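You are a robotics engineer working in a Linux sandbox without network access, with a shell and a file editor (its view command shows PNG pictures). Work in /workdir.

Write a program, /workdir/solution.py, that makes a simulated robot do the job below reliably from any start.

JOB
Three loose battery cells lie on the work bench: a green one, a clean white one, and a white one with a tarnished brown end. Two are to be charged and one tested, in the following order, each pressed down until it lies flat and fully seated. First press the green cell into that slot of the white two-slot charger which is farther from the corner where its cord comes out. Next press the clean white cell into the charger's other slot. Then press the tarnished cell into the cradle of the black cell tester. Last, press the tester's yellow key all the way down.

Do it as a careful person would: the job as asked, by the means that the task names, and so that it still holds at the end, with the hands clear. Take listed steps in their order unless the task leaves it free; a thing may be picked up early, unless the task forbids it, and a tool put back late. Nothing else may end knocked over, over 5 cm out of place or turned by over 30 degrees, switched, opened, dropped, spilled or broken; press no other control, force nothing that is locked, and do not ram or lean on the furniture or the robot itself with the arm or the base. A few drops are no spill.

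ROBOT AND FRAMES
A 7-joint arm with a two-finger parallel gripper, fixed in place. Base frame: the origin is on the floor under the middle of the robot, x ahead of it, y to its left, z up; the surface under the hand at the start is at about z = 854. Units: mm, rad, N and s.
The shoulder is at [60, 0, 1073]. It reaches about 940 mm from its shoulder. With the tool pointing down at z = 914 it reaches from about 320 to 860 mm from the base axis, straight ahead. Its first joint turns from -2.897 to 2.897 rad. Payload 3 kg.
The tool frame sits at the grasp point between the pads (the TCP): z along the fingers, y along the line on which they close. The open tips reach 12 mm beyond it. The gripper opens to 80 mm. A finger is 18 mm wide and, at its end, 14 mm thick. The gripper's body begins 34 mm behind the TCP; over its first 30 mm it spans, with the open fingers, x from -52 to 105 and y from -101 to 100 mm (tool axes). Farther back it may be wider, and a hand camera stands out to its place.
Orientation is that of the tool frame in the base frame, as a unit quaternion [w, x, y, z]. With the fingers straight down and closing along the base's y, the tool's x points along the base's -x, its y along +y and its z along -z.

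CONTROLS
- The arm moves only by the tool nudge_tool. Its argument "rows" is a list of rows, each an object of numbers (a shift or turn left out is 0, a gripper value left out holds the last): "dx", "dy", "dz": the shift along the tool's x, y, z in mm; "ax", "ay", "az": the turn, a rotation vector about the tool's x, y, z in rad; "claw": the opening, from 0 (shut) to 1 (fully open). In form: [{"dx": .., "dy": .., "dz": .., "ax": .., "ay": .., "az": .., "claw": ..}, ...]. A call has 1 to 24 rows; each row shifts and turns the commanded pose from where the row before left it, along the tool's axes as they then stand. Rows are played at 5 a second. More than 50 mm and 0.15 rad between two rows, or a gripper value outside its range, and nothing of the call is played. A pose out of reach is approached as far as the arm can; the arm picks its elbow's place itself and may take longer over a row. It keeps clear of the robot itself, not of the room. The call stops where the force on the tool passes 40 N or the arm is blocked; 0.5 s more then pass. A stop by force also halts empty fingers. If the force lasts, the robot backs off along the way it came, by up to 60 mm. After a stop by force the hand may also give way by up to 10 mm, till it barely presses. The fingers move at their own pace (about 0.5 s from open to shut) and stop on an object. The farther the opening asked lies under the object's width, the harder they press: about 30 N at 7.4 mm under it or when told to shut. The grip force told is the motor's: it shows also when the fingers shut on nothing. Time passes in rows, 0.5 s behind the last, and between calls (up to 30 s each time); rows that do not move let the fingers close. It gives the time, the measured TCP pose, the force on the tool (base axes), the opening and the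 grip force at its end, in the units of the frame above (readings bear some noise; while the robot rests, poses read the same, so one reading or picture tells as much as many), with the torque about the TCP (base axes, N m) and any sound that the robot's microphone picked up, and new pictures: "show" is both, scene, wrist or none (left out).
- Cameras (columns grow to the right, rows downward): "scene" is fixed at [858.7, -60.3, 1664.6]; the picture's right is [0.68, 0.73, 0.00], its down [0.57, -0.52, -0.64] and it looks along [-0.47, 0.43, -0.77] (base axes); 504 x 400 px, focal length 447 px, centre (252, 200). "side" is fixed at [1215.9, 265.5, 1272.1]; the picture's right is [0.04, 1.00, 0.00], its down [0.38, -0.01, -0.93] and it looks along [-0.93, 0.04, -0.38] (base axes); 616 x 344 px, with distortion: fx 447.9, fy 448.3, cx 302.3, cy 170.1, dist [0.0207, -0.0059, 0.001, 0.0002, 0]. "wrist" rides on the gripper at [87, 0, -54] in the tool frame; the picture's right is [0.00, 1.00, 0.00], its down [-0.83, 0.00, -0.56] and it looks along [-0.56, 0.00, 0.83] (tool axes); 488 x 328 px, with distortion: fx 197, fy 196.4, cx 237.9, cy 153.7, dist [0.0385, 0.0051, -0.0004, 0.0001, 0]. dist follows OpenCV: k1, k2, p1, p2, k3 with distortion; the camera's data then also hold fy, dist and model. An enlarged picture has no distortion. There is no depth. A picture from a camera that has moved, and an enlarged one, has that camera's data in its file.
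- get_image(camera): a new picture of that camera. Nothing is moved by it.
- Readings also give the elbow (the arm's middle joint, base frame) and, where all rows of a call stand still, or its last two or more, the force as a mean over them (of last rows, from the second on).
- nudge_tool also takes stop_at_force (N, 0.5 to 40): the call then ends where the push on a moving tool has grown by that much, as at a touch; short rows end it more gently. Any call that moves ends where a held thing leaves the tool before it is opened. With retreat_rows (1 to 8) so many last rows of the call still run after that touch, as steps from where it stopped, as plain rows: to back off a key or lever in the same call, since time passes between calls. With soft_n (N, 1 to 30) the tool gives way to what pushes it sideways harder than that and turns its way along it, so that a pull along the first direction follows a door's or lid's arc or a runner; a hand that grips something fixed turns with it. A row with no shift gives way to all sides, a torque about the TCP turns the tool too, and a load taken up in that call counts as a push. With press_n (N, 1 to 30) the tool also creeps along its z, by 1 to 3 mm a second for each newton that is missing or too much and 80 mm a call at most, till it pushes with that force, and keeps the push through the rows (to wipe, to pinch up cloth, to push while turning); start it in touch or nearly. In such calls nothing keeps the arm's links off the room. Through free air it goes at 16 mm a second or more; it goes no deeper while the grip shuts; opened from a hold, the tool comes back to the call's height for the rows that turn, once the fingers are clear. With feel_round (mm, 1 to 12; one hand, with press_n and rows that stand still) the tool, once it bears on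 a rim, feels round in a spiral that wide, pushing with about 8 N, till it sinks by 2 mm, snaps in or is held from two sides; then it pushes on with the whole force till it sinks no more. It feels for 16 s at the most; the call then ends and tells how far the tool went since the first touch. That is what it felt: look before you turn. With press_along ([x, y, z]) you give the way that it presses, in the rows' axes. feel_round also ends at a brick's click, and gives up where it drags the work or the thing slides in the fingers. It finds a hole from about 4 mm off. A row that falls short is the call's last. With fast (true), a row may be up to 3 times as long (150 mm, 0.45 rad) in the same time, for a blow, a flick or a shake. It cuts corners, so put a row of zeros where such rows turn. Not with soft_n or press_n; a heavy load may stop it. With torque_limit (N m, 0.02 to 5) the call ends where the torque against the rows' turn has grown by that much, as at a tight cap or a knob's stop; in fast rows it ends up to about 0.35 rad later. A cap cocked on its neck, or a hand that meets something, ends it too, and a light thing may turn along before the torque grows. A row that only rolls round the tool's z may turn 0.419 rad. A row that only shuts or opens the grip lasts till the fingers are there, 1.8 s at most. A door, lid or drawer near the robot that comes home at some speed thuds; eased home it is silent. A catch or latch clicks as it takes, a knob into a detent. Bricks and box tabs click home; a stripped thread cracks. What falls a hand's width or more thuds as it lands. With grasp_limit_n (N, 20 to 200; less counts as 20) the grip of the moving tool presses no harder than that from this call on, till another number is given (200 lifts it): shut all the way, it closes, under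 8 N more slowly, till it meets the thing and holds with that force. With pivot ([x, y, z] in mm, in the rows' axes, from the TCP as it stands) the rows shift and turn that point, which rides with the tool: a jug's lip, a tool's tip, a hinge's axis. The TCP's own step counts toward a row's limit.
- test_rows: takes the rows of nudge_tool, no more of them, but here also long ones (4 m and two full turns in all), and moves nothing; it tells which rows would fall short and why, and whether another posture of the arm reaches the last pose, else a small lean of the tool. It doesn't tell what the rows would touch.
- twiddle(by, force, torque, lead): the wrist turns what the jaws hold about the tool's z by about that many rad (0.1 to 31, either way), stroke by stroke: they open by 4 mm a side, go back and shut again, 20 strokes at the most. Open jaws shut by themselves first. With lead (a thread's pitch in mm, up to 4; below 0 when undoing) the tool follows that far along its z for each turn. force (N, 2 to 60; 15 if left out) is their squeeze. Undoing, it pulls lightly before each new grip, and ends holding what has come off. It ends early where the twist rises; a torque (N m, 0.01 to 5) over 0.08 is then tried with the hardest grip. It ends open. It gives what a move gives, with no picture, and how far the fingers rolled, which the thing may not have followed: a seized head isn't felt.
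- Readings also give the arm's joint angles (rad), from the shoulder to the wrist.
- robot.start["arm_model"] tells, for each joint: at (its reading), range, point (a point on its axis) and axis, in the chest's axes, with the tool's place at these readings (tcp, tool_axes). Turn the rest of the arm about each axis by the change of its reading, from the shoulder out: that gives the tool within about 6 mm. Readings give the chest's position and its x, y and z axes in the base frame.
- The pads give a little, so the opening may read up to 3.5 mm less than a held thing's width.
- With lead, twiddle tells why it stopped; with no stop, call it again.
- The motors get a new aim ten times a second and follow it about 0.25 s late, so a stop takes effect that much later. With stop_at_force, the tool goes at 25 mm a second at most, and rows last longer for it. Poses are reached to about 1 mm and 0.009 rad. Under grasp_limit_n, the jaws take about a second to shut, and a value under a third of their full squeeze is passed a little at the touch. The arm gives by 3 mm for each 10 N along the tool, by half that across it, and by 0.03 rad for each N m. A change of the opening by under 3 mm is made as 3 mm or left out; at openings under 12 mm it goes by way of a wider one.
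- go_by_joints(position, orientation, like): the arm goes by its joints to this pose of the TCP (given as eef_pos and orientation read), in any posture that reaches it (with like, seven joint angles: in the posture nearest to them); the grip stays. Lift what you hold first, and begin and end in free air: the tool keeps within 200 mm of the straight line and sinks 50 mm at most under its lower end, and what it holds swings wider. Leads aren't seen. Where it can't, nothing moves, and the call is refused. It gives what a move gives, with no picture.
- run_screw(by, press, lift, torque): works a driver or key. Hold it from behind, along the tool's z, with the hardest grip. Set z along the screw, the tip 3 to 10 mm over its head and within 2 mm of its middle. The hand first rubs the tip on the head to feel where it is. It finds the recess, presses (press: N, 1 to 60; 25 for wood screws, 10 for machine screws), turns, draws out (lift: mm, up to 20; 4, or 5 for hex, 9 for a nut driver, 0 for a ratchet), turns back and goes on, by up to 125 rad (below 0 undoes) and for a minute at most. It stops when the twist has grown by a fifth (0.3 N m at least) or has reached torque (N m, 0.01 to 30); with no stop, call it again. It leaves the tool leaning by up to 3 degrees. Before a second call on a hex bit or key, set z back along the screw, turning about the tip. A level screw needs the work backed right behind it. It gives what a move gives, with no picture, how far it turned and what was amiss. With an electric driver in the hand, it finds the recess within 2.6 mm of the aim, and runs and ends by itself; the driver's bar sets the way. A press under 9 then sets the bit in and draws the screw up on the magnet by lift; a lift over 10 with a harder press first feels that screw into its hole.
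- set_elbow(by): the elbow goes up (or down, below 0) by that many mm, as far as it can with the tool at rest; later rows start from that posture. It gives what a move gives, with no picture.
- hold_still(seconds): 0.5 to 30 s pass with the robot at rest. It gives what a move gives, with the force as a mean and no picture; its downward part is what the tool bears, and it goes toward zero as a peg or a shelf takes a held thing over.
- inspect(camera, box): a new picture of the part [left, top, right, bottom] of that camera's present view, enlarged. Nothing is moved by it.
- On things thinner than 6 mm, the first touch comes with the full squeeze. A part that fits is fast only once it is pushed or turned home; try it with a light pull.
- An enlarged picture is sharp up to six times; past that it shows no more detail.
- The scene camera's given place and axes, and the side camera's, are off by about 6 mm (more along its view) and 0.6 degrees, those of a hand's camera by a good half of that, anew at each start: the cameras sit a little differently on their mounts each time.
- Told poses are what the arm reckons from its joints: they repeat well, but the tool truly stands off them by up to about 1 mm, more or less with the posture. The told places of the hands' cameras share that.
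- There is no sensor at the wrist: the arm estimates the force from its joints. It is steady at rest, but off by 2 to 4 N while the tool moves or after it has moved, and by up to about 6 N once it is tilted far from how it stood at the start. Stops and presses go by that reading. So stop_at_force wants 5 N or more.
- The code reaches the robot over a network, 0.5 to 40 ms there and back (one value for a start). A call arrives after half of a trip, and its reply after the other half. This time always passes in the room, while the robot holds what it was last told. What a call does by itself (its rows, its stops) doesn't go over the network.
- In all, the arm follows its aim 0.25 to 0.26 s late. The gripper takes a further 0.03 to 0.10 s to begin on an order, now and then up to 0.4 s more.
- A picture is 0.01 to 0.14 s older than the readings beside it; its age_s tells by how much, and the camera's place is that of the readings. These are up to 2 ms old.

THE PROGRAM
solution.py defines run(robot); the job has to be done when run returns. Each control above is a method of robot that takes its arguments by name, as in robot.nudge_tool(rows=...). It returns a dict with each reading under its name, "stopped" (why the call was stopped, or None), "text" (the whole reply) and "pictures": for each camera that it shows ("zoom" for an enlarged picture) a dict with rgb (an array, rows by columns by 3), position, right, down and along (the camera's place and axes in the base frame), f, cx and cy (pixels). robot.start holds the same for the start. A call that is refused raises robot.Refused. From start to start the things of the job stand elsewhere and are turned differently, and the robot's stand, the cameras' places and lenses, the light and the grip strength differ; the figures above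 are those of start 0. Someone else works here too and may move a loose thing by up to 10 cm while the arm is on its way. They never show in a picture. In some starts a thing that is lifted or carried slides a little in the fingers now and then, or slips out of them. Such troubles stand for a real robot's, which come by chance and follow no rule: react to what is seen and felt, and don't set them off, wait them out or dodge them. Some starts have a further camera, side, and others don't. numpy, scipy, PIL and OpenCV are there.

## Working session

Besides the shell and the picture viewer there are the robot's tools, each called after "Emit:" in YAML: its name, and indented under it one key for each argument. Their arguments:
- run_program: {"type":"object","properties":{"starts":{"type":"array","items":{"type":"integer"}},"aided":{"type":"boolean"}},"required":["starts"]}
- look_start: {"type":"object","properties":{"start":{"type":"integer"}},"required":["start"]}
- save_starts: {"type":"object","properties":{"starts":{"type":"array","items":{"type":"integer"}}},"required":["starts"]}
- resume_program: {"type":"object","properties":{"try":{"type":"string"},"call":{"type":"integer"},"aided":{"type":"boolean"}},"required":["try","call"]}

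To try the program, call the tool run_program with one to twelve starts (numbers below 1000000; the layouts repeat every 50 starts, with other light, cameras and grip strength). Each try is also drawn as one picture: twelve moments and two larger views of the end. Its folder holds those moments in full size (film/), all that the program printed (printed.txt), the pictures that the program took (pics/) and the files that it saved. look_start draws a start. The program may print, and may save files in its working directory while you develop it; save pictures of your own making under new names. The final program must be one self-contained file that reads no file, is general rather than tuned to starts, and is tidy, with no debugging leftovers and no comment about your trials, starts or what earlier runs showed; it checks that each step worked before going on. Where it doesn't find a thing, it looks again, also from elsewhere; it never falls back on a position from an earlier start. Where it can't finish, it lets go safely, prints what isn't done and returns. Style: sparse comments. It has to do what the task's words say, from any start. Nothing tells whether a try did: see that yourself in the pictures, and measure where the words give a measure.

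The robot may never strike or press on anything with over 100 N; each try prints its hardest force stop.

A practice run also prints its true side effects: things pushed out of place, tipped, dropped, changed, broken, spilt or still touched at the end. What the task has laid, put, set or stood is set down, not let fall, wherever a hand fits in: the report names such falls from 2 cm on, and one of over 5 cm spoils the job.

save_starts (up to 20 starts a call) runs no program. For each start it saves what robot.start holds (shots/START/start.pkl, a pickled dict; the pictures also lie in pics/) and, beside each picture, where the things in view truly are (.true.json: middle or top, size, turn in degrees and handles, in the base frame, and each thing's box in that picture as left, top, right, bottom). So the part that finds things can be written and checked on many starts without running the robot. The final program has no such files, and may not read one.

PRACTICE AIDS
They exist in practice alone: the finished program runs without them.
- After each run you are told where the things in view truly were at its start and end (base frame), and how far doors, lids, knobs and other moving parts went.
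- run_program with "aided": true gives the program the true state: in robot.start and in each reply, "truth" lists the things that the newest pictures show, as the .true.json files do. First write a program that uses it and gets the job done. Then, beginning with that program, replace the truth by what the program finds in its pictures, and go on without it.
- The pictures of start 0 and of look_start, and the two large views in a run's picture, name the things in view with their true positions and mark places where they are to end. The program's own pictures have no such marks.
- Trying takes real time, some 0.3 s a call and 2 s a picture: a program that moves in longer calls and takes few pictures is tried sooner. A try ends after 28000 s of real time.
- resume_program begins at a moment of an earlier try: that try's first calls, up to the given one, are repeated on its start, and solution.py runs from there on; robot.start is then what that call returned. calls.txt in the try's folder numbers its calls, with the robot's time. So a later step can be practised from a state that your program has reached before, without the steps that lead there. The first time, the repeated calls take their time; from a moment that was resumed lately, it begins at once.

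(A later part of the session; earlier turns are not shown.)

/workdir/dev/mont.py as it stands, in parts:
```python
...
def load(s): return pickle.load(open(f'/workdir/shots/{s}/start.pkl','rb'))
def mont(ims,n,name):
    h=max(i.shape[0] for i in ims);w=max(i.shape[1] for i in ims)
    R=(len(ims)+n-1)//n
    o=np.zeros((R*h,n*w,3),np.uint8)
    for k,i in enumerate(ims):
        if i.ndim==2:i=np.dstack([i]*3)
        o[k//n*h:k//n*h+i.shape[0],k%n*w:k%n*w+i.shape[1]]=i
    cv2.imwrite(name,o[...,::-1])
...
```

View /workdir/dev/m0.png

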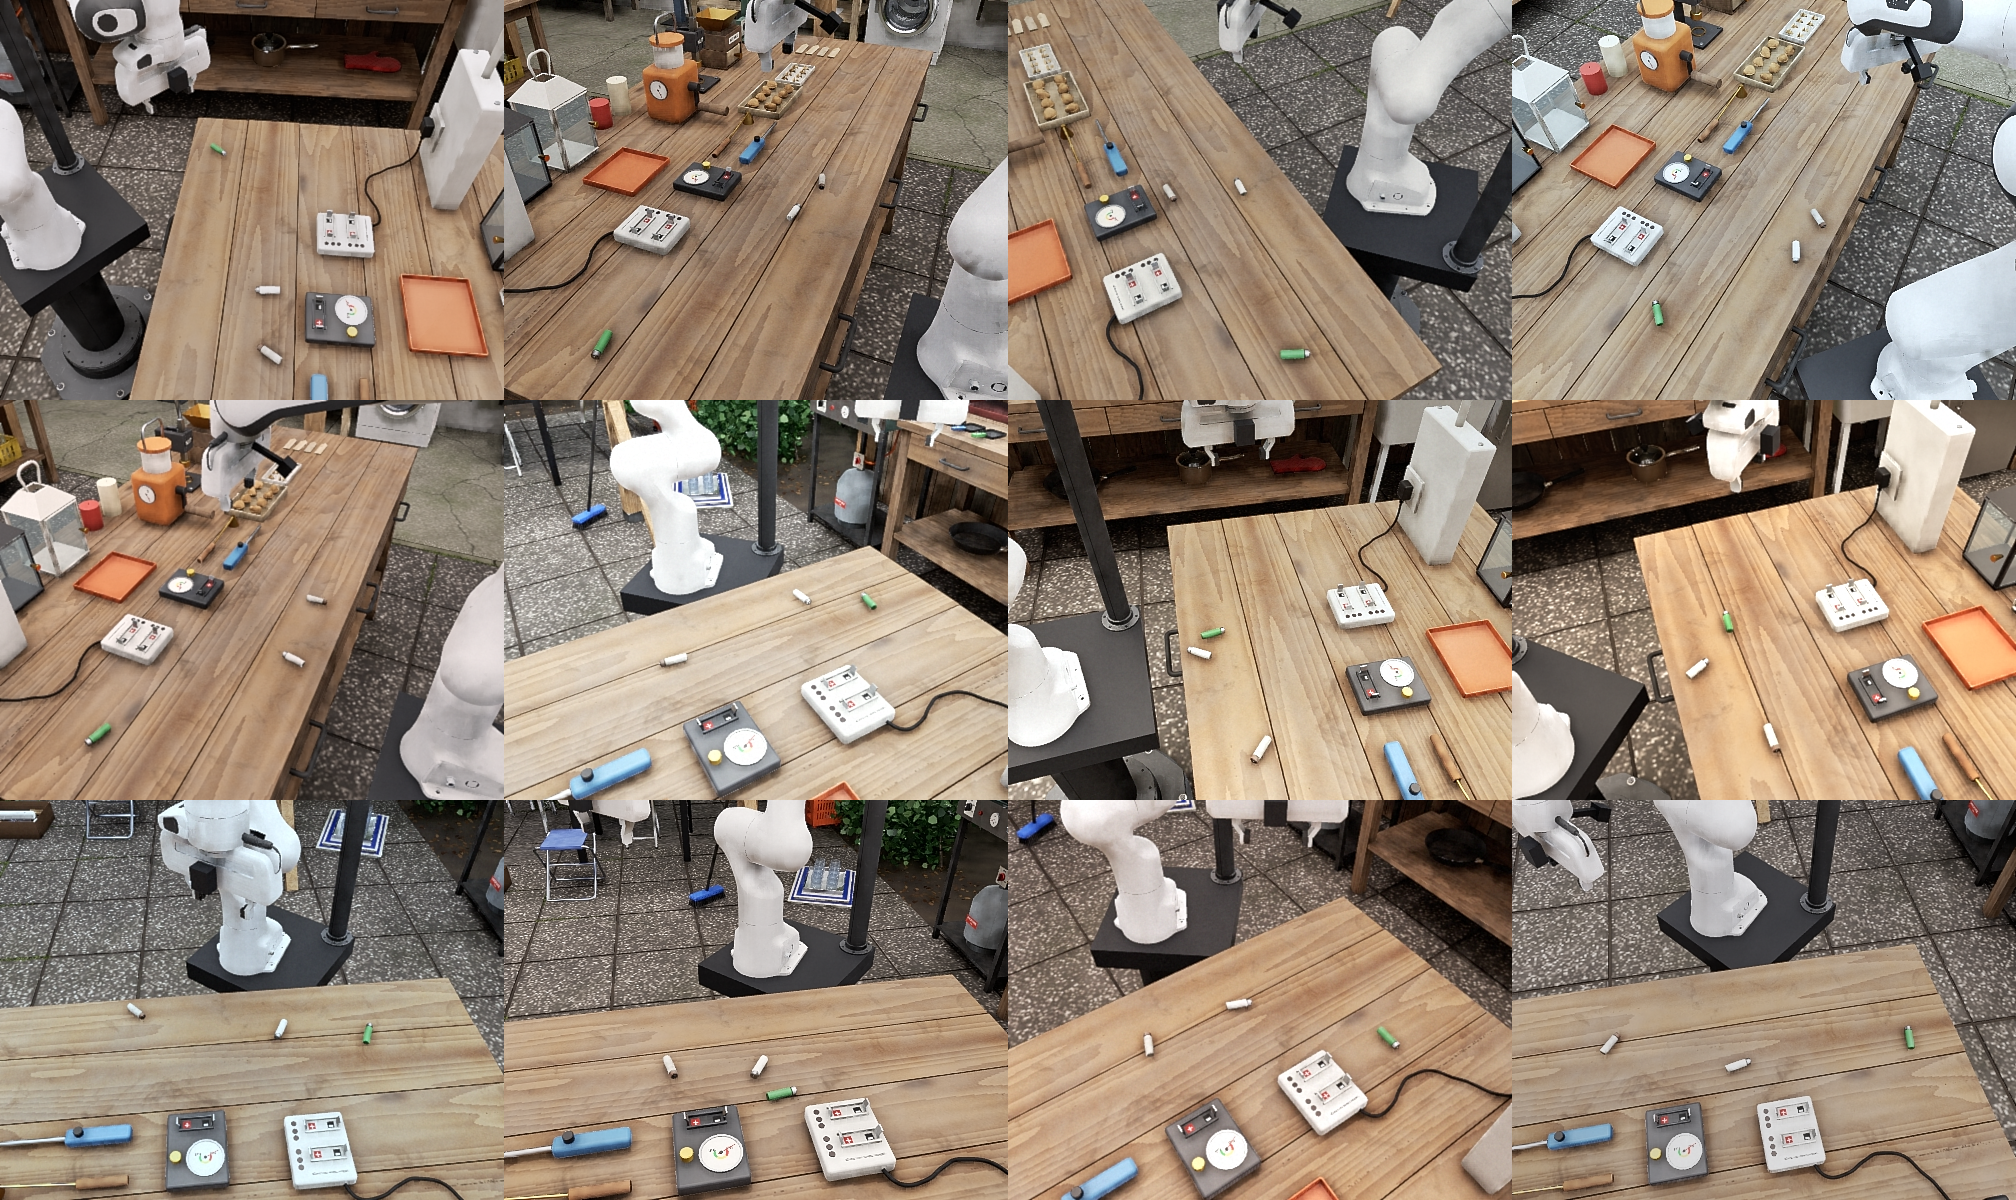

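View /workdir/dev/m12.png

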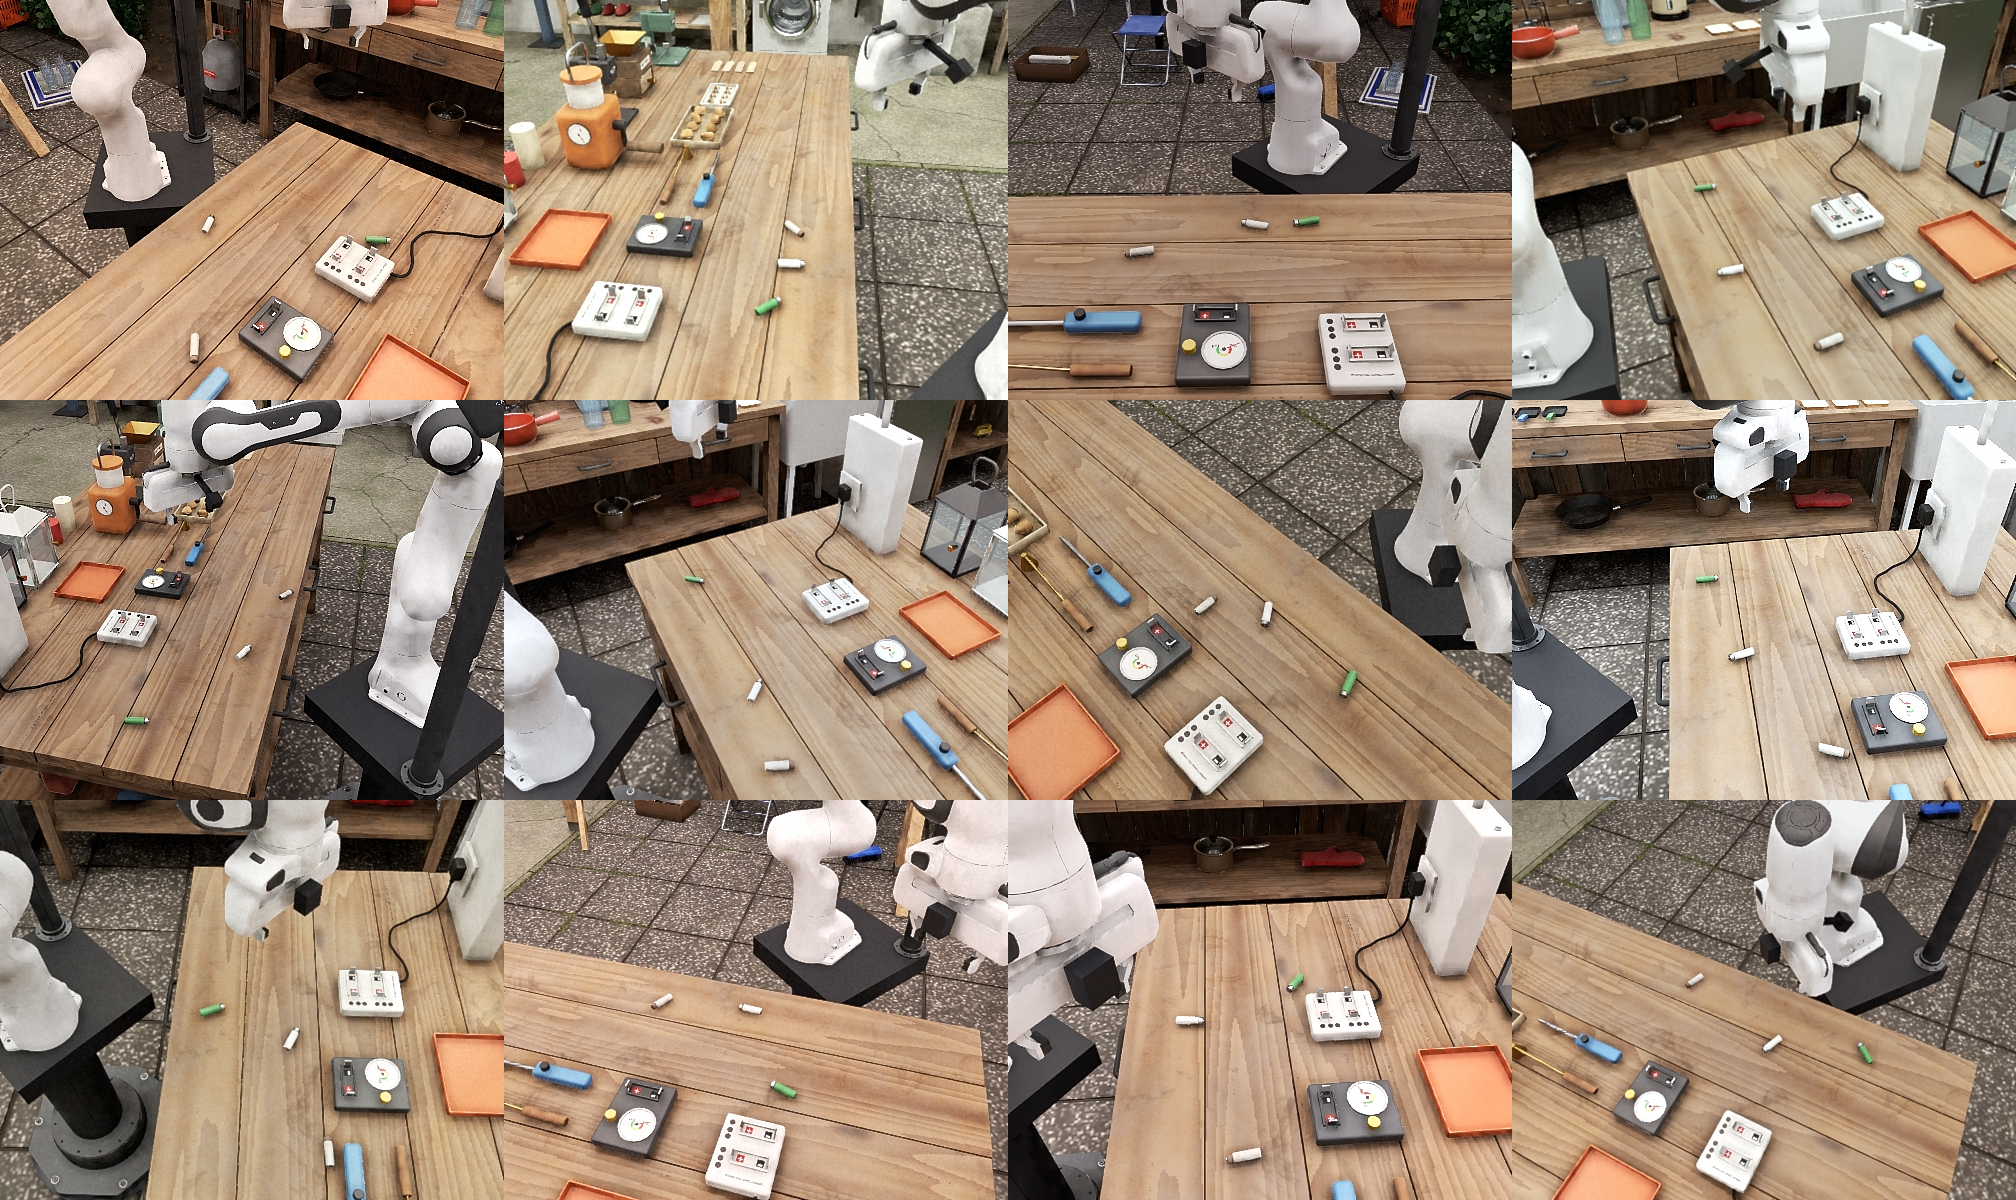

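View /workdir/dev/m24.png

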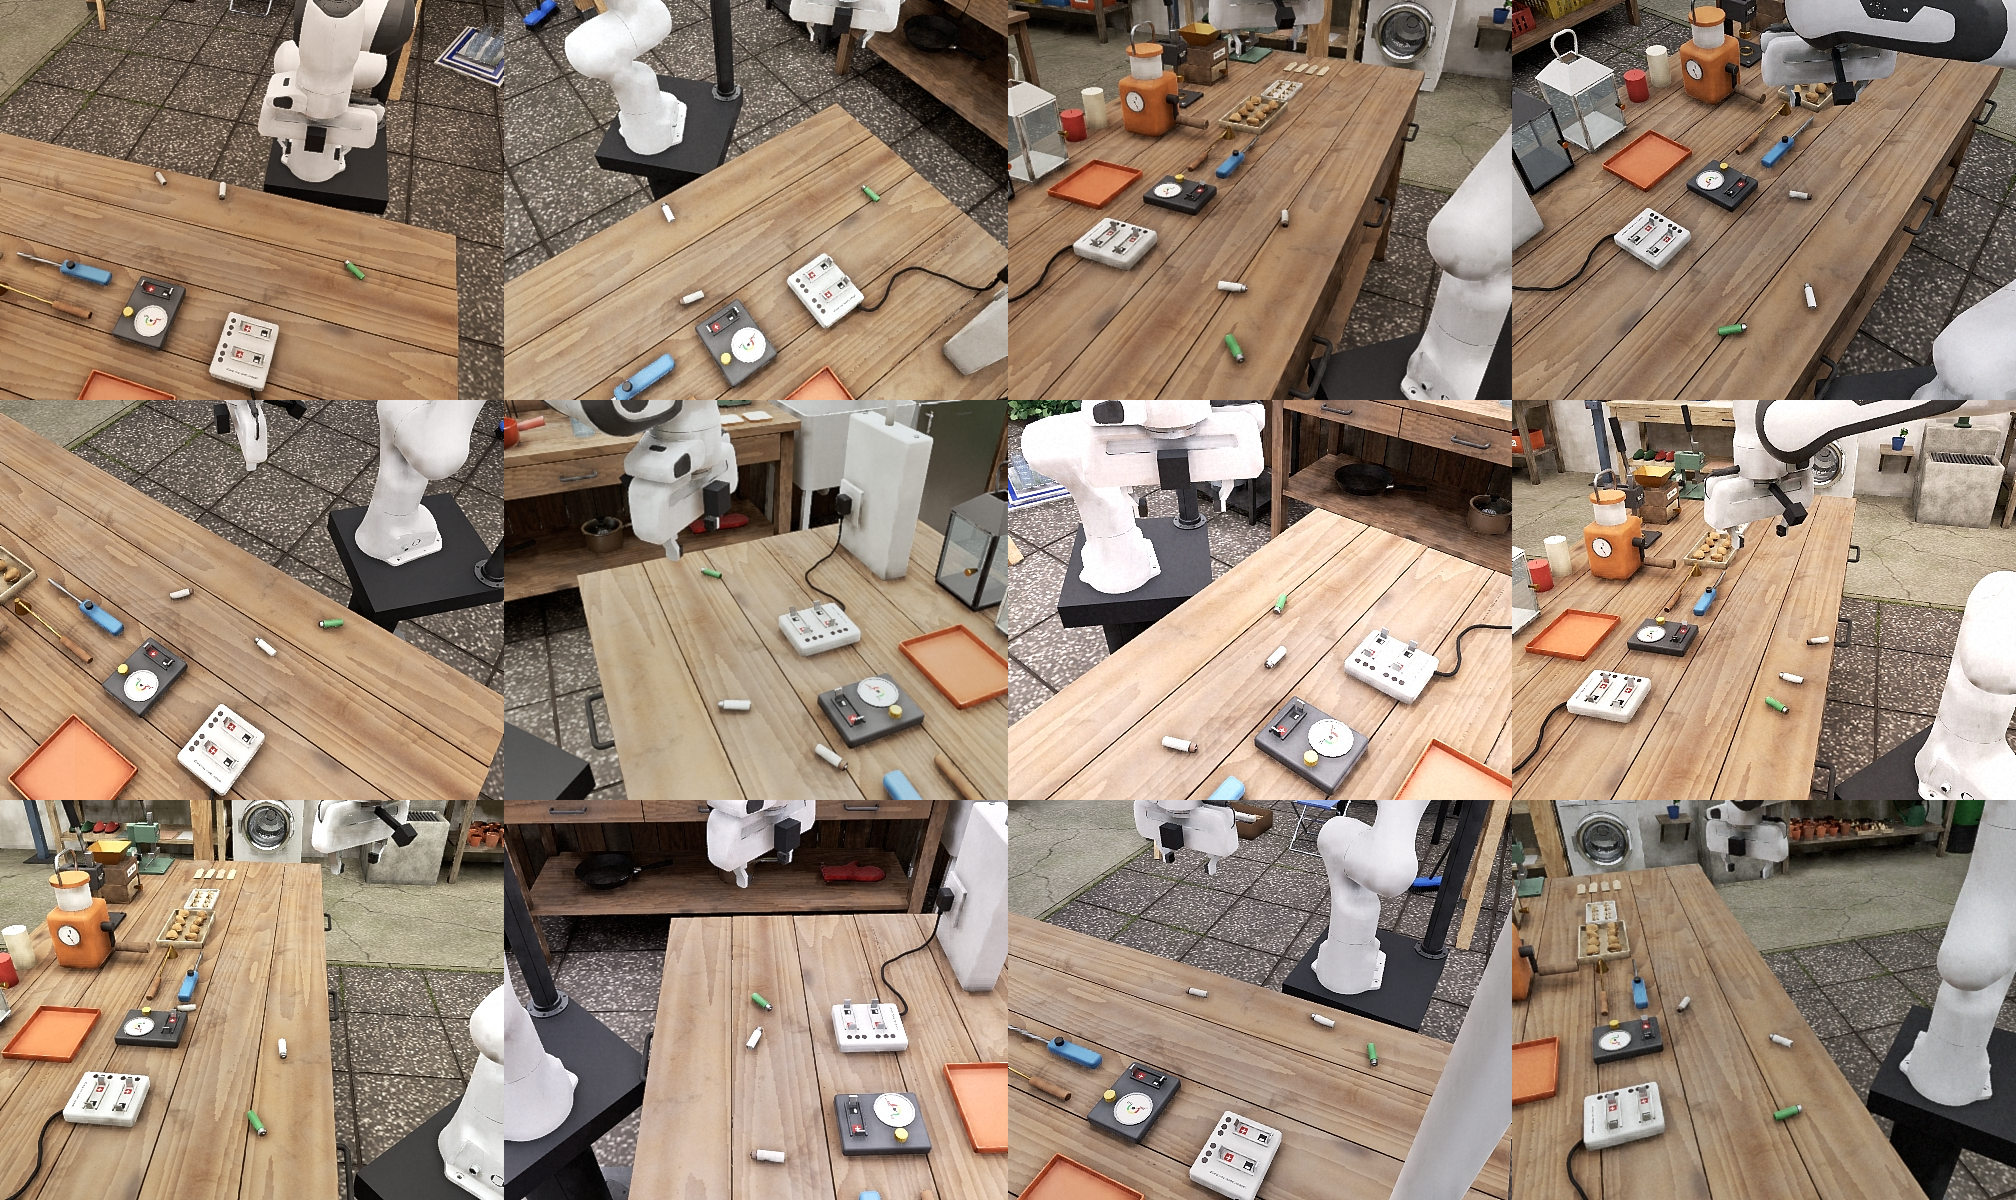

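```bash
cd /workdir; python3 - <<'E'
import json
for s in (1,15,33):
  for t in json.load(open(f'shots/{s}/pics/000_scene.true.json'))['things']: print(t)
  print()
E
cat > dev/base.py <<'E'
import numpy as np, cv2, pickle
from scipy.spatial.transform import Rotation as Rot
def down(yaw,pitch=0.0):
    return Rot.from_euler('z',yaw).as_matrix()@np.diag([-1.,1,-1])@Rot.from_euler('y',pitch).as_matrix()
def proj(p,P):
    d=np.asarray(P,float)-p['position'];z=d@p['along'];x=d@p['right']/z;y=d@p['down']/z
    if p.get('dist') is not None:
        k1,k2,p1,p2,k3=p['dist'];r=x*x+y*y;s=1+r*(k1+r*(k2+r*k3))
        x,y=x*s+2*p1*x*y+p2*(r+2*x*x),y*s+p1*(r+2*y*y)+2*p2*x*y
    return np.stack([p['cx']+p['f']*x,p['cy']+p.get('fy',p['f'])*y],-1)
class Arm:
    def __init__(s,robot):
        s.r=robot;s.last=robot.start;s.sync()
    def sync(s):
        s.p=np.array(s.last['eef_pos'],float);s.R=Rot.from_quat(s.last['orientation'],scalar_first=True).as_matrix()
    def go(s,p,R=None,claw=None,step=45,**kw):
        R=s.R if R is None else R;p=np.asarray(p,float)
        rv=Rot.from_matrix(s.R.T@R).as_rotvec();d=p-s.p
        n=max(1,int(np.ceil(max(np.linalg.norm(d)/step,np.linalg.norm(rv)/0.14))))
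        rows=[];Rc=s.R
        for i in range(n):
            t=Rc.T@d/n;row=dict(zip(('dx','dy','dz','ax','ay','az'),map(float,[*t,*(rv/n)])))
            if claw is not None:row['claw']=claw
            rows.append(row);Rc=Rc@Rot.from_rotvec(rv/n).as_matrix()
        for i in range(0,n,24):
            s.last=s.r.nudge_tool(rows=rows[i:i+24],**kw)
            if s.last['stopped']:break
        s.p,s.R=p,R
        s.log('go',np.round(p,1))
        if s.last['stopped']:s.sync()
        return s.last
    def log(s,*a):
        l=s.last;print(*a,'->',l['time'],l['eef_pos'],l['orientation'],'F',l['wrist_force'],l['ft_torque'],'w',l['grip_width'],l['finger_force'],l['stopped'],l.get('sound'))
    def zoom(s,P,half,cam='wrist'):
        p=s.r.get_image(camera=cam)['pictures'][cam]
        u,v=proj(p,P)
        r=s.r.inspect(camera=cam,box=[int(u-half*1.49),int(v-half),int(u+half*1.49),int(v+half)])
        return r['pictures']['zoom']
E
cat dev/base.py > solution.py; cat >> solution.py <<'E'
def run(robot):
    a=Arm(robot)
    T=robot.start['truth'];print(T)
    if isinstance(T,dict):T=T.get('things',T)
    g=lambda n:[t for t in T if t['name']==n]
    out=[]
    for n in ('front charger bay','tester cradle'):
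        b=g(n)[0];P=np.array(b['top']);y=np.radians(b['yaw'])
        for yaw,pitch,h in ((y+np.pi/2,0,60),(y,0,60),(y+np.pi,0,60)):
            a.go(P+[0,0,h],down(yaw,pitch));z=a.zoom(P,55);out.append(z)
        R=down(y+np.pi/2,0.59)
        a.go(P+[0,0,200]-R@[87,0,-54],R);out.append(a.zoom(P+[20,20,0],70));out.append(a.zoom(P,28))
        print(a.last['text'])
        out.append(a.zoom(P,25,'side'))
    print({k:v for k,v in out[0].items() if k!='rgb'},out[0]['rgb'].shape)
    for c in g('tarnished cell')+g('rechargeable cell')[::-1]:
        P=np.array(c['centre']);az=np.arctan2(P[1],P[0]);y=np.radians(c['yaw'])+np.pi/2
        y=az+(y-az+np.pi/2)%np.pi-np.pi/2
        a.go(P+[0,0,80],down(y));out.append(a.zoom(P,35))
    pickle.dump(out,open('z.pkl','wb'))
E
```

```text
{'name': 'rechargeable cell', 'centre': [583.0, 295.0, 849.0], 'size': [50.0, 14.0, 14.0], 'yaw': 102.0, 'tilt': 0, 'foot_top_z': [842.0, 856.0], 'box': [87, 330, 109, 360]}
{'name': 'front charger bay', 'top': [633.0, 40.0, 868.0], 'size': [56.0, 18.0], 'yaw': -88.0}
{'name': 'rechargeable cell', 'centre': [433.0, -148.0, 849.0], 'size': [50.0, 14.0, 14.0], 'yaw': -92.0, 'tilt': 0, 'foot_top_z': [842.0, 856.0], 'box': [283, 203, 297, 221]}
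{'name': 'back charger bay', 'top': [683.0, 41.0, 868.0], 'size': [56.0, 18.0], 'yaw': -88.0}
{'name': 'tarnished cell', 'centre': [416.0, -280.0, 849.0], 'size': [50.0, 14.0, 14.0], 'yaw': 107.0, 'tilt': 0, 'foot_top_z': [842.0, 856.0], 'box': [315, 174, 321, 190]}
{'name': 'tester cradle', 'top': [614.0, -171.0, 864.0], 'size': [56.0, 18.0], 'yaw': -88.0}
{'name': 'cell tester test key', 'centre': [675.0, -202.0, 871.0], 'handles': [[675.0, -202.0, 877.0]], 'moves': 'slides', 'axis': [0.0, 0.0, -1.0], 'now': -0.0, 'shut_open': [0.0, 5.0], 'box': [198, 162, 206, 169]}
{'name': 'cell tester', 'centre': [654.0, -170.0, 862.0], 'size': [100.0, 130.0, 40.0], 'yaw': -88.0, 'tilt': 0, 'foot_top_z': [842.0, 882.0], 'box': [169, 162, 238, 202]}
{'name': 'stick lighter trigger', 'centre': [620.0, -366.0, 871.0], 'handles': [[620.0, -366.0, 877.0]], 'moves': 'slides', 'axis': [0.0, 0.0, -1.0], 'now': -0.0, 'shut_open': [0.0, 5.0], 'box': [250, 136, 256, 142]}
{'name': 'stick lighter', 'centre': [620.0, -391.0, 853.0], 'size': [220.0, 28.0, 22.0], 'yaw': -88.0, 'tilt': 0, 'foot_top_z': [842.0, 864.0], 'box': [235, 121, 273, 165]}
{'name': 'cell charger', 'centre': [668.0, 31.0, 864.0], 'size': [100.0, 120.0, 44.0], 'yaw': -88.0, 'tilt': 0, 'foot_top_z': [842.0, 886.0], 'box': [109, 205, 186, 256]}
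{'name': 'candle snuffer', 'centre': [700.0, -392.0, 858.0], 'size': [227.0, 29.0, 33.0], 'yaw': -88.0, 'tilt': 0, 'foot_top_z': [841.0, 876.0], 'box': [208, 111, 250, 158]}

{'name': 'rechargeable cell', 'centre': [413.0, 234.0, 855.0], 'size': [50.0, 14.0, 14.0], 'yaw': -6.0, 'tilt': 0, 'foot_top_z': [848.0, 862.0], 'box': [182, 184, 204, 192]}
{'name': 'front charger bay', 'top': [632.0, 33.0, 874.0], 'size': [56.0, 18.0], 'yaw': -85.0}
{'name': 'rechargeable cell', 'centre': [397.0, -42.0, 855.0], 'size': [50.0, 14.0, 14.0], 'yaw': 177.0, 'tilt': 0, 'foot_top_z': [848.0, 862.0], 'box': [204, 264, 232, 277]}
{'name': 'back charger bay', 'top': [681.0, 38.0, 874.0], 'size': [56.0, 18.0], 'yaw': -85.0}
{'name': 'tarnished cell', 'centre': [501.0, -245.0, 855.0], 'size': [50.0, 14.0, 14.0], 'yaw': -174.0, 'tilt': 0, 'foot_top_z': [848.0, 862.0], 'box': [301, 333, 332, 352]}
{'name': 'tester cradle', 'top': [625.0, -178.0, 870.0], 'size': [56.0, 18.0], 'yaw': -85.0}
{'name': 'cell tester test key', 'centre': [688.0, -206.0, 877.0], 'handles': [[688.0, -206.0, 883.0]], 'moves': 'slides', 'axis': [0.0, 0.0, -1.0], 'now': -0.0, 'shut_open': [0.0, 5.0], 'box': [402, 280, 414, 292]}
{'name': 'cell charger', 'centre': [667.0, 26.0, 870.0], 'size': [100.0, 120.0, 44.0], 'yaw': -85.0, 'tilt': 0, 'foot_top_z': [848.0, 892.0], 'box': [299, 191, 372, 241]}
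{'name': 'cell tester', 'centre': [665.0, -175.0, 868.0], 'size': [100.0, 130.0, 40.0], 'yaw': -85.0, 'tilt': 0, 'foot_top_z': [848.0, 888.0], 'box': [339, 253, 433, 319]}
{'name': 'cell charger cord', 'centre': [766.0, 210.0, 863.0], 'corners': [[725.0, 62.0, 860.0], [725.0, 62.0, 860.0], [833.0, 294.0, 889.0], [822.0, 293.0, 855.0]], 'top_z': 938.0, 'box': [318, 119, 357, 201]}
{'name': 'left work bench drawer', 'centre': [447.0, 44.0, 737.0], 'handles': [[245.0, 27.0, 753.0]], 'moves': 'slides', 'axis': [-1.0, -0.09, 0.0], 'now': 0.0, 'shut_open': [0.0, 320.0], 'box': [127, 214, 193, 400]}
{'name': 'cell charger plug', 'centre': [843.0, 293.0, 968.0], 'size': [36.0, 40.0, 43.0], 'yaw': -85.0, 'tilt': 90, 'foot_top_z': [948.0, 988.0], 'box': [344, 95, 359, 119]}

{'name': 'rechargeable cell', 'centre': [273.0, 399.0, 864.0], 'size': [50.0, 14.0, 14.0], 'yaw': -8.0, 'tilt': 0, 'foot_top_z': [857.0, 871.0], 'box': [247, 193, 269, 212]}
{'name': 'front charger bay', 'top': [431.0, 456.0, 883.0], 'size': [56.0, 18.0], 'yaw': -46.0}
{'name': 'rechargeable cell', 'centre': [324.0, 320.0, 864.0], 'size': [50.0, 14.0, 14.0], 'yaw': 109.0, 'tilt': 0, 'foot_top_z': [857.0, 871.0], 'box': [242, 227, 259, 250]}
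{'name': 'back charger bay', 'top': [467.0, 491.0, 883.0], 'size': [56.0, 18.0], 'yaw': -46.0}
{'name': 'tarnished cell', 'centre': [493.0, 160.0, 864.0], 'size': [50.0, 14.0, 14.0], 'yaw': -145.0, 'tilt': 0, 'foot_top_z': [857.0, 871.0], 'box': [246, 349, 281, 362]}
{'name': 'tester cradle', 'top': [558.0, 287.0, 879.0], 'size': [56.0, 18.0], 'yaw': -46.0}
{'name': 'cell tester test key', 'centre': [624.0, 305.0, 886.0], 'handles': [[624.0, 305.0, 892.0]], 'moves': 'slides', 'axis': [0.0, 0.0, -1.0], 'now': -0.0, 'shut_open': [0.0, 5.0], 'box': [390, 328, 404, 343]}
{'name': 'cell charger', 'centre': [463.0, 473.0, 879.0], 'size': [100.0, 120.0, 44.0], 'yaw': -46.0, 'tilt': 0, 'foot_top_z': [857.0, 901.0], 'box': [327, 199, 404, 252]}
{'name': 'left work bench drawer', 'centre': [280.0, 349.0, 746.0], 'handles': [[133.0, 209.0, 762.0]], 'moves': 'slides', 'axis': [-0.72, -0.69, 0.0], 'now': 0.0, 'shut_open': [0.0, 320.0], 'box': [135, 231, 150, 283]}
{'name': 'cell charger cord', 'centre': [425.0, 678.0, 872.0], 'corners': [[485.0, 536.0, 869.0], [485.0, 536.0, 869.0], [424.0, 785.0, 898.0], [416.0, 778.0, 864.0]], 'top_z': 947.0, 'box': [377, 115, 437, 216]}
{'name': 'cell tester', 'centre': [587.0, 315.0, 877.0], 'size': [100.0, 130.0, 40.0], 'yaw': -46.0, 'tilt': 0, 'foot_top_z': [857.0, 897.0], 'box': [329, 292, 428, 356]}
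{'name': 'cell charger plug', 'centre': [433.0, 791.0, 977.0], 'size': [36.0, 40.0, 43.0], 'yaw': -46.0, 'tilt': 90, 'foot_top_z': [957.0, 997.0], 'box': [432, 87, 451, 115]}
```

Emit:
run_program:
  starts: [0]
  aided: true

```text
start 0: the program crashed; ended at 17 s after 19 calls; force stops 0; side effects: tester is still touched; picture: runs/003_start0/film.png
truly, at the start (base frame, mm): rechargeable cell middle [182.0, 452.0, 861.0], turned 5.0 degrees; front charger bay top [548.0, 463.0, 880.0], turned -48.0 degrees; rechargeable cell middle [560.0, 261.0, 861.0], turned -134.0 degrees; back charger bay top [586.0, 496.0, 880.0], turned -48.0 degrees; tarnished cell middle [655.0, 173.0, 861.0], turned -169.0 degrees; tester cradle top [671.0, 290.0, 876.0], turned -48.0 degrees; cell tester test key middle [738.0, 306.0, 883.0], slid to -0.0 (shut 0.0, open 5.0); left work bench drawer middle [395.0, 359.0, 743.0], slid to 0.0 (shut 0.0, open 320.0)
truly, at the end (base frame, mm): rechargeable cell middle [182.0, 452.0, 861.0], turned 5.0 degrees; front charger bay top [548.0, 463.0, 880.0], turned -48.0 degrees; rechargeable cell middle [560.0, 261.0, 861.0], turned -134.0 degrees; back charger bay top [586.0, 496.0, 880.0], turned -48.0 degrees; tarnished cell middle [655.0, 173.0, 861.0], turned -169.0 degrees; tester cradle top [677.0, 287.0, 876.0], turned -49.0 degrees; cell tester test key middle [744.0, 302.0, 883.0], slid to -0.0 (shut 0.0, open 5.0); cell tester middle [707.0, 314.0, 874.0], turned -49.0 degrees; cell tray middle [829.0, 474.0, 862.0], turned -48.0 degrees; stick lighter middle [819.0, 127.0, 865.0], turned -48.0 degrees; candle snuffer middle [880.0, 178.0, 870.0], turned -48.0 degrees; cell charger middle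 [581.0, 479.0, 876.0], turned -48.0 degrees; stick lighter trigger middle [802.0, 146.0, 883.0], slid to -0.0 (shut 0.0, open 5.0); lantern door middle [924.0, 555.0, 945.0], turned to 0.0 degrees (shut 0.0, open 120.0); lantern door middle [810.0, 681.0, 945.0], turned to 0.0 degrees (shut 0.0, open 120.0); candle lantern middle [970.0, 601.0, 991.0], turned -48.0 degrees
truly, parts that move: cell tester test key slides from 0 (shut) to 5 (open) mm: -0 at the start, -0 to -0 on the way, -0 at the end; left work bench drawer slides from 0 (shut) to 320 (open) mm: 0 at the start, 0 to 0 on the way, 0 at the end; lantern door turns from 0 (shut) to 120 (open) degrees: 0 at the start, 0 to 0 on the way, 0 at the end; lantern door turns from 0 (shut) to 120 (open) degrees: 0 at the start, 0 to 0 on the way, 0 at the end; stick lighter trigger slides from 0 (shut) to 5 (open) mm: -0 at the start, -0 to -0 on the way, -0 at the end
 868.0]}, {'name': 'tester cradle', 'top': [671.0, 290.0, 876.0], 'size': [56.0, 18.0], 'yaw': -48.0}, {'name': 'cell tester test key', 'centre': [738.0, 306.0, 883.0], 'handles': [[738.0, 306.0, 889.0]], 'moves': 'slides', 'axis': [0.0, 0.0, -1.0], 'now': -0.0, 'shut_open': [0.0, 5.0]}, {'name': 'left work bench drawer', 'centre': [395.0, 359.0, 743.0], 'handles': [[245.0, 223.0, 759.0]], 'moves': 'slides', 'axis': [-0.74, -0.67, 0.0], 'now': 0.0, 'shut_open': [0.0, 320.0]}]
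go [548. 463. 940.] -> 3.3 [547.5, 462.9, 940.4] [0.0, -0.359, 0.933, 0.0] F [-0.2, -0.5, -0.5] [0.21, -0.1, -0.17] w 80.0 0.0 None None
go [548. 463. 940.] -> 6.4 [547.0, 463.0, 940.4] [0.0, 0.406, 0.914, 0.001] F [1.0, -1.0, -0.2] [0.19, 0.03, -0.06] w 80.0 0.2 None None
go [548. 463. 940.] -> 12.3 [547.8, 462.9, 940.0] [0.001, 0.914, -0.406, 0.0] F [0.4, -0.3, 0.8] [0.18, 0.07, -0.05] w 80.0 0.1 None None
go [579.4 491.3 986.7] -> 14.7 [569.1, 482.4, 973.9] [-0.205, -0.55, 0.806, -0.078] F [1.1, 0.8, 1.1] [0.1, -0.14, -0.17] w 80.0 0.1 None None
time: 14.7
eef_pos: [569.1, 482.4, 973.9]
orientation: [-0.205, -0.55, 0.806, -0.078]
wrist_force: [1.1, 0.8, 1.1]
ft_torque: [0.1, -0.14, -0.17]
grip_width: 80.0
finger_force: 0.1
joint angles: [0.826, 1.14, -0.141, 0.475, 0.037, 1.965, -0.454]
elbow: [287.0, 228.0, 1130.9]
out of reach, approached as far as the arm can: row 9 (row 9: the arm is stretched; short by 4.0 mm and 0.052 rad)
joints allow a turn about the tool's z of: [2.618, -3.316]
chest position: [0.0, 0.1, 1072.9]
chest axes: [[1.0, 0.0, 0.0], [0.0, 1.0, 0.0], [0.0, 0.0, 1.0]]
go [671. 290. 936.] -> 16.8 [736.0, 351.1, 894.8] [0.039, -0.551, 0.829, 0.082] F [-0.2, 0.5, 4.7] [0.07, -0.19, 0.03] w 80.0 0.1 None None
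Traceback (most recent call last):
  File "solution.py", line 48, in run
    a.go(P+[0,0,h],down(yaw,pitch));z=a.zoom(P,55);out.append(z)
                                      ~~~~~~^^^^^^
  File "solution.py", line 37, in zoom
    r=s.r.inspect(camera=cam,box=[int(u-half*1.49),int(v-half),int(u+half*1.49),int(v+half)])
Refused: -22 is not a number from 0 to 328
```

```bash
cd /workdir; ls runs/003_start0 runs/003_start0/pics; cat runs/003_start0/calls.txt | cut -c1-200; cat runs/003_start0/pics/*zoom*.json | head -c 600; python3 - <<'E'
import sys,glob,cv2
sys.path.insert(0,'dev')
from mont import *
I=[cv2.imread(f)[...,::-1] for f in sorted(glob.glob('runs/003_start0/pics/*zoom*.png'))]
print([i.shape for i in I])
mont(I,3,'dev/a.png')
E
```

```text
runs/003_start0:
calls.txt
film
film.png
pics
printed.txt
solution.py

runs/003_start0/pics:
000_scene.json
000_scene.png
000_side.json
000_side.png
000_wrist.json
000_wrist.png
002_wrist.json
002_wrist.png
003_zoom.json
003_zoom.png
006_wrist.json
006_wrist.png
007_zoom.json
007_zoom.png
010_wrist.json
010_wrist.png
011_zoom.json
011_zoom.png
013_wrist.json
013_wrist.png
014_zoom.json
014_zoom.png
015_wrist.json
015_wrist.png
016_zoom.json
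016_zoom.png
017_side.json
017_side.png
018_zoom.json
018_zoom.png
020_wrist.json
020_wrist.png
1 3.3 s nudge_tool
2 3.3 s get_image
3 3.3 s inspect
4 6.4 s nudge_tool
5 6.4 s get_image
6 6.4 s inspect
7 12.3 s nudge_tool
8 12.3 s get_image
9 12.3 s inspect
10 14.7 s nudge_tool
11 14.7 s get_image
12 14.7 s inspect
13 14.7 s get_image
14 14.7 s inspect
15 14.8 s get_image
16 14.8 s inspect
17 16.8 s nudge_tool
18 16.8 s get_image
{"position": [483.2, 404.1, 993.6], "right": [-0.6704, 0.742, -0.0017], "down": [0.6127, 0.5548, 0.5628], "along": [0.4186, 0.3762, -0.8266], "f": 586.5, "cx": 243.7, "cy": 130.2, "age_s": 0.016}{"position": [488.0, 527.1, 993.7], "right": [0.7411, 0.6714, 0.0016], "down": [0.5546, -0.6135, 0.5621], "along": [0.3784, -0.4157, -0.827], "f": 586.5, "cx": 240.8, "cy": 130.2, "age_s": 0.017}{"position": [607.0, 399.1, 993.4], "right": [-0.7409, -0.6717, 0.0013], "down": [-0.5556, 0.6139, 0.5608], "along": [-0.3775, 0.4148, -0.8279], "f": 586.5, "cx": 243.7, "cy": 130.2, "age_s": 0.029}{"position":[(327, 488, 3), (327, 488, 3), (327, 488, 3), (327, 488, 3), (327, 488, 3), (346, 616, 3)]
```

View /workdir/dev/a.png

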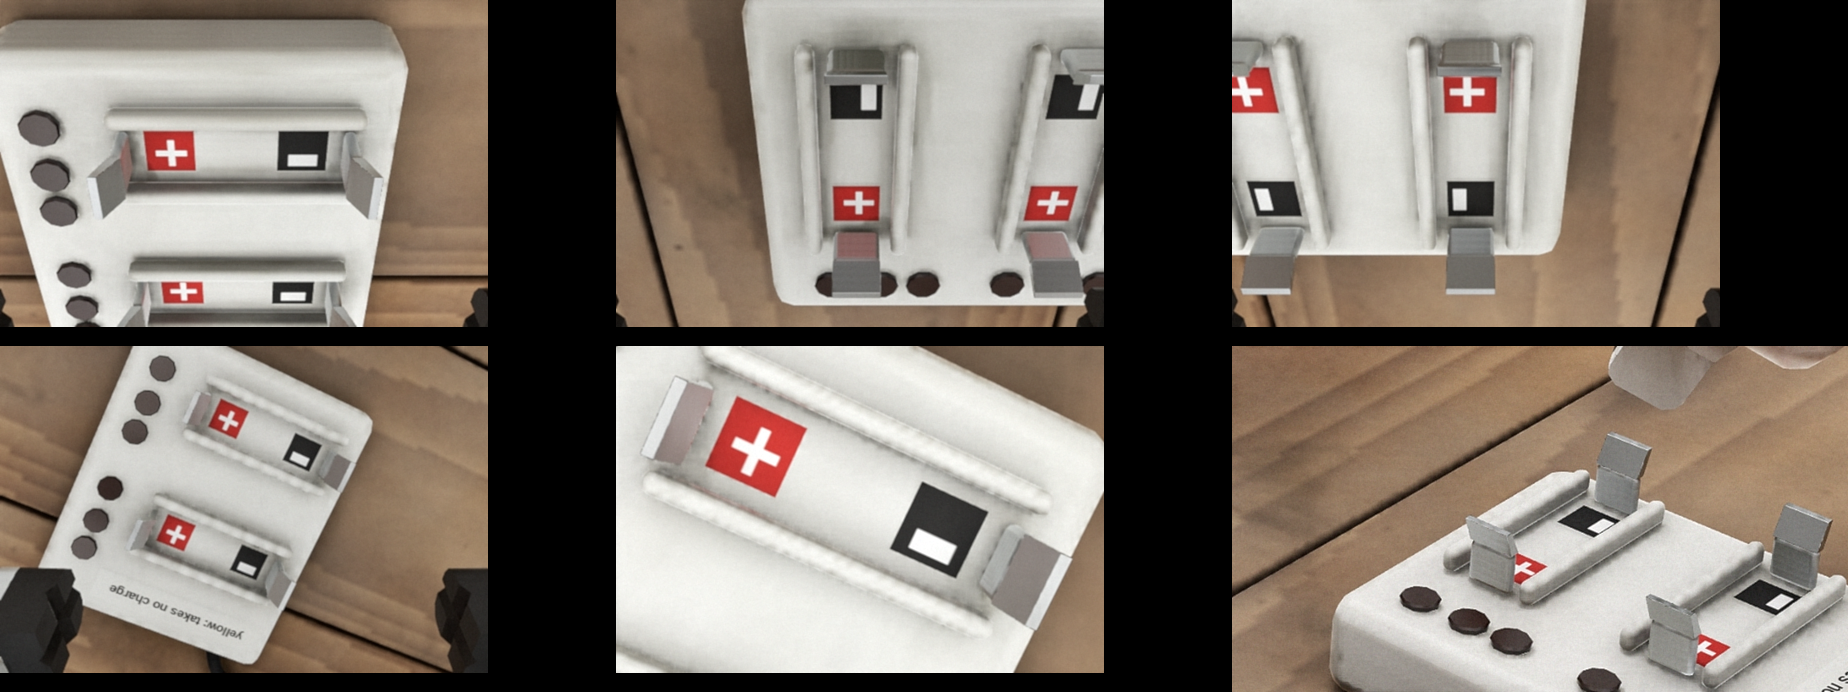

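```bash
cd /workdir; python3 - <<'E'
s=open('dev/base.py').read()
s=s.replace("if s.last['stopped']:break","if s.last['stopped'] or 'out of reach' in s.last['text']:break").replace("if s.last['stopped']:s.sync()","if s.last['stopped'] or 'out of reach' in s.last['text']:s.sync();print(s.last['text'])")
s=s.replace("""        r=s.r.inspect(camera=cam,box=[int(u-half*1.49),int(v-half),int(u+half*1.49),int(v+half)])""","""        H,W=p['rgb'].shape[:2];hw=half*W/H
        u=np.clip(u,hw,W-hw);v=np.clip(v,half,H-half)
        r=s.r.inspect(camera=cam,box=[int(u-hw),int(v-half),int(u+hw),int(v+half)])""")
open('dev/base.py','w').write(s)
E
cat dev/base.py > solution.py; cat >> solution.py <<'E'
def run(robot):
    a=Arm(robot)
    T=robot.start['truth']
    if isinstance(T,dict):T=T.get('things',T)
    g=lambda n:[t for t in T if t['name']==n]
    out=[]
    for n in ('tester cradle',):
        b=g(n)[0];P=np.array(b['top']);y=np.radians(b['yaw'])
        for yaw,pitch,h in ((y+np.pi/2,0,100),(y,0,60),(y+np.pi,0,60)):
            a.go(P+[0,0,h],down(yaw,pitch));z=a.zoom(P+[15,10,0],70);out.append(z)
        a.go(P+[0,0,150],down(y+np.pi/2))
        out.append(a.zoom(P+[25,20,0],40,'side'))
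    for c in g('tarnished cell')+g('rechargeable cell')[::-1]:
        P=np.array(c['centre']);az=np.arctan2(P[1],P[0]);y=np.radians(c['yaw'])+np.pi/2
        y=az+(y-az+np.pi/2)%np.pi-np.pi/2
        a.go(P+[0,0,80],down(y));out.append(a.zoom(P,35))
        y=np.radians(c['yaw']);y=az+(y-az+np.pi/2)%np.pi-np.pi/2
        a.go(P+[0,0,80],down(y));out.append(a.zoom(P,35))
    a.go(P+[0,0,8],claw=0.45);out.append(a.zoom(P,90))
    a.go(a.p,claw=0);a.go(a.p);out.append(a.zoom(P,90));print(a.last)
    a.go(P+[0,0,60]);out.append(a.zoom(a.p-[0,0,8],90));out.append(a.zoom(a.p-[0,0,8],28,'side'))
    a.go(P+[0,0,8]);a.go(a.p,claw=0.5);a.go(P+[0,0,80],claw=0);a.go(a.p);out.append(a.zoom(a.p,50))
E
```

```text
(no output)
```

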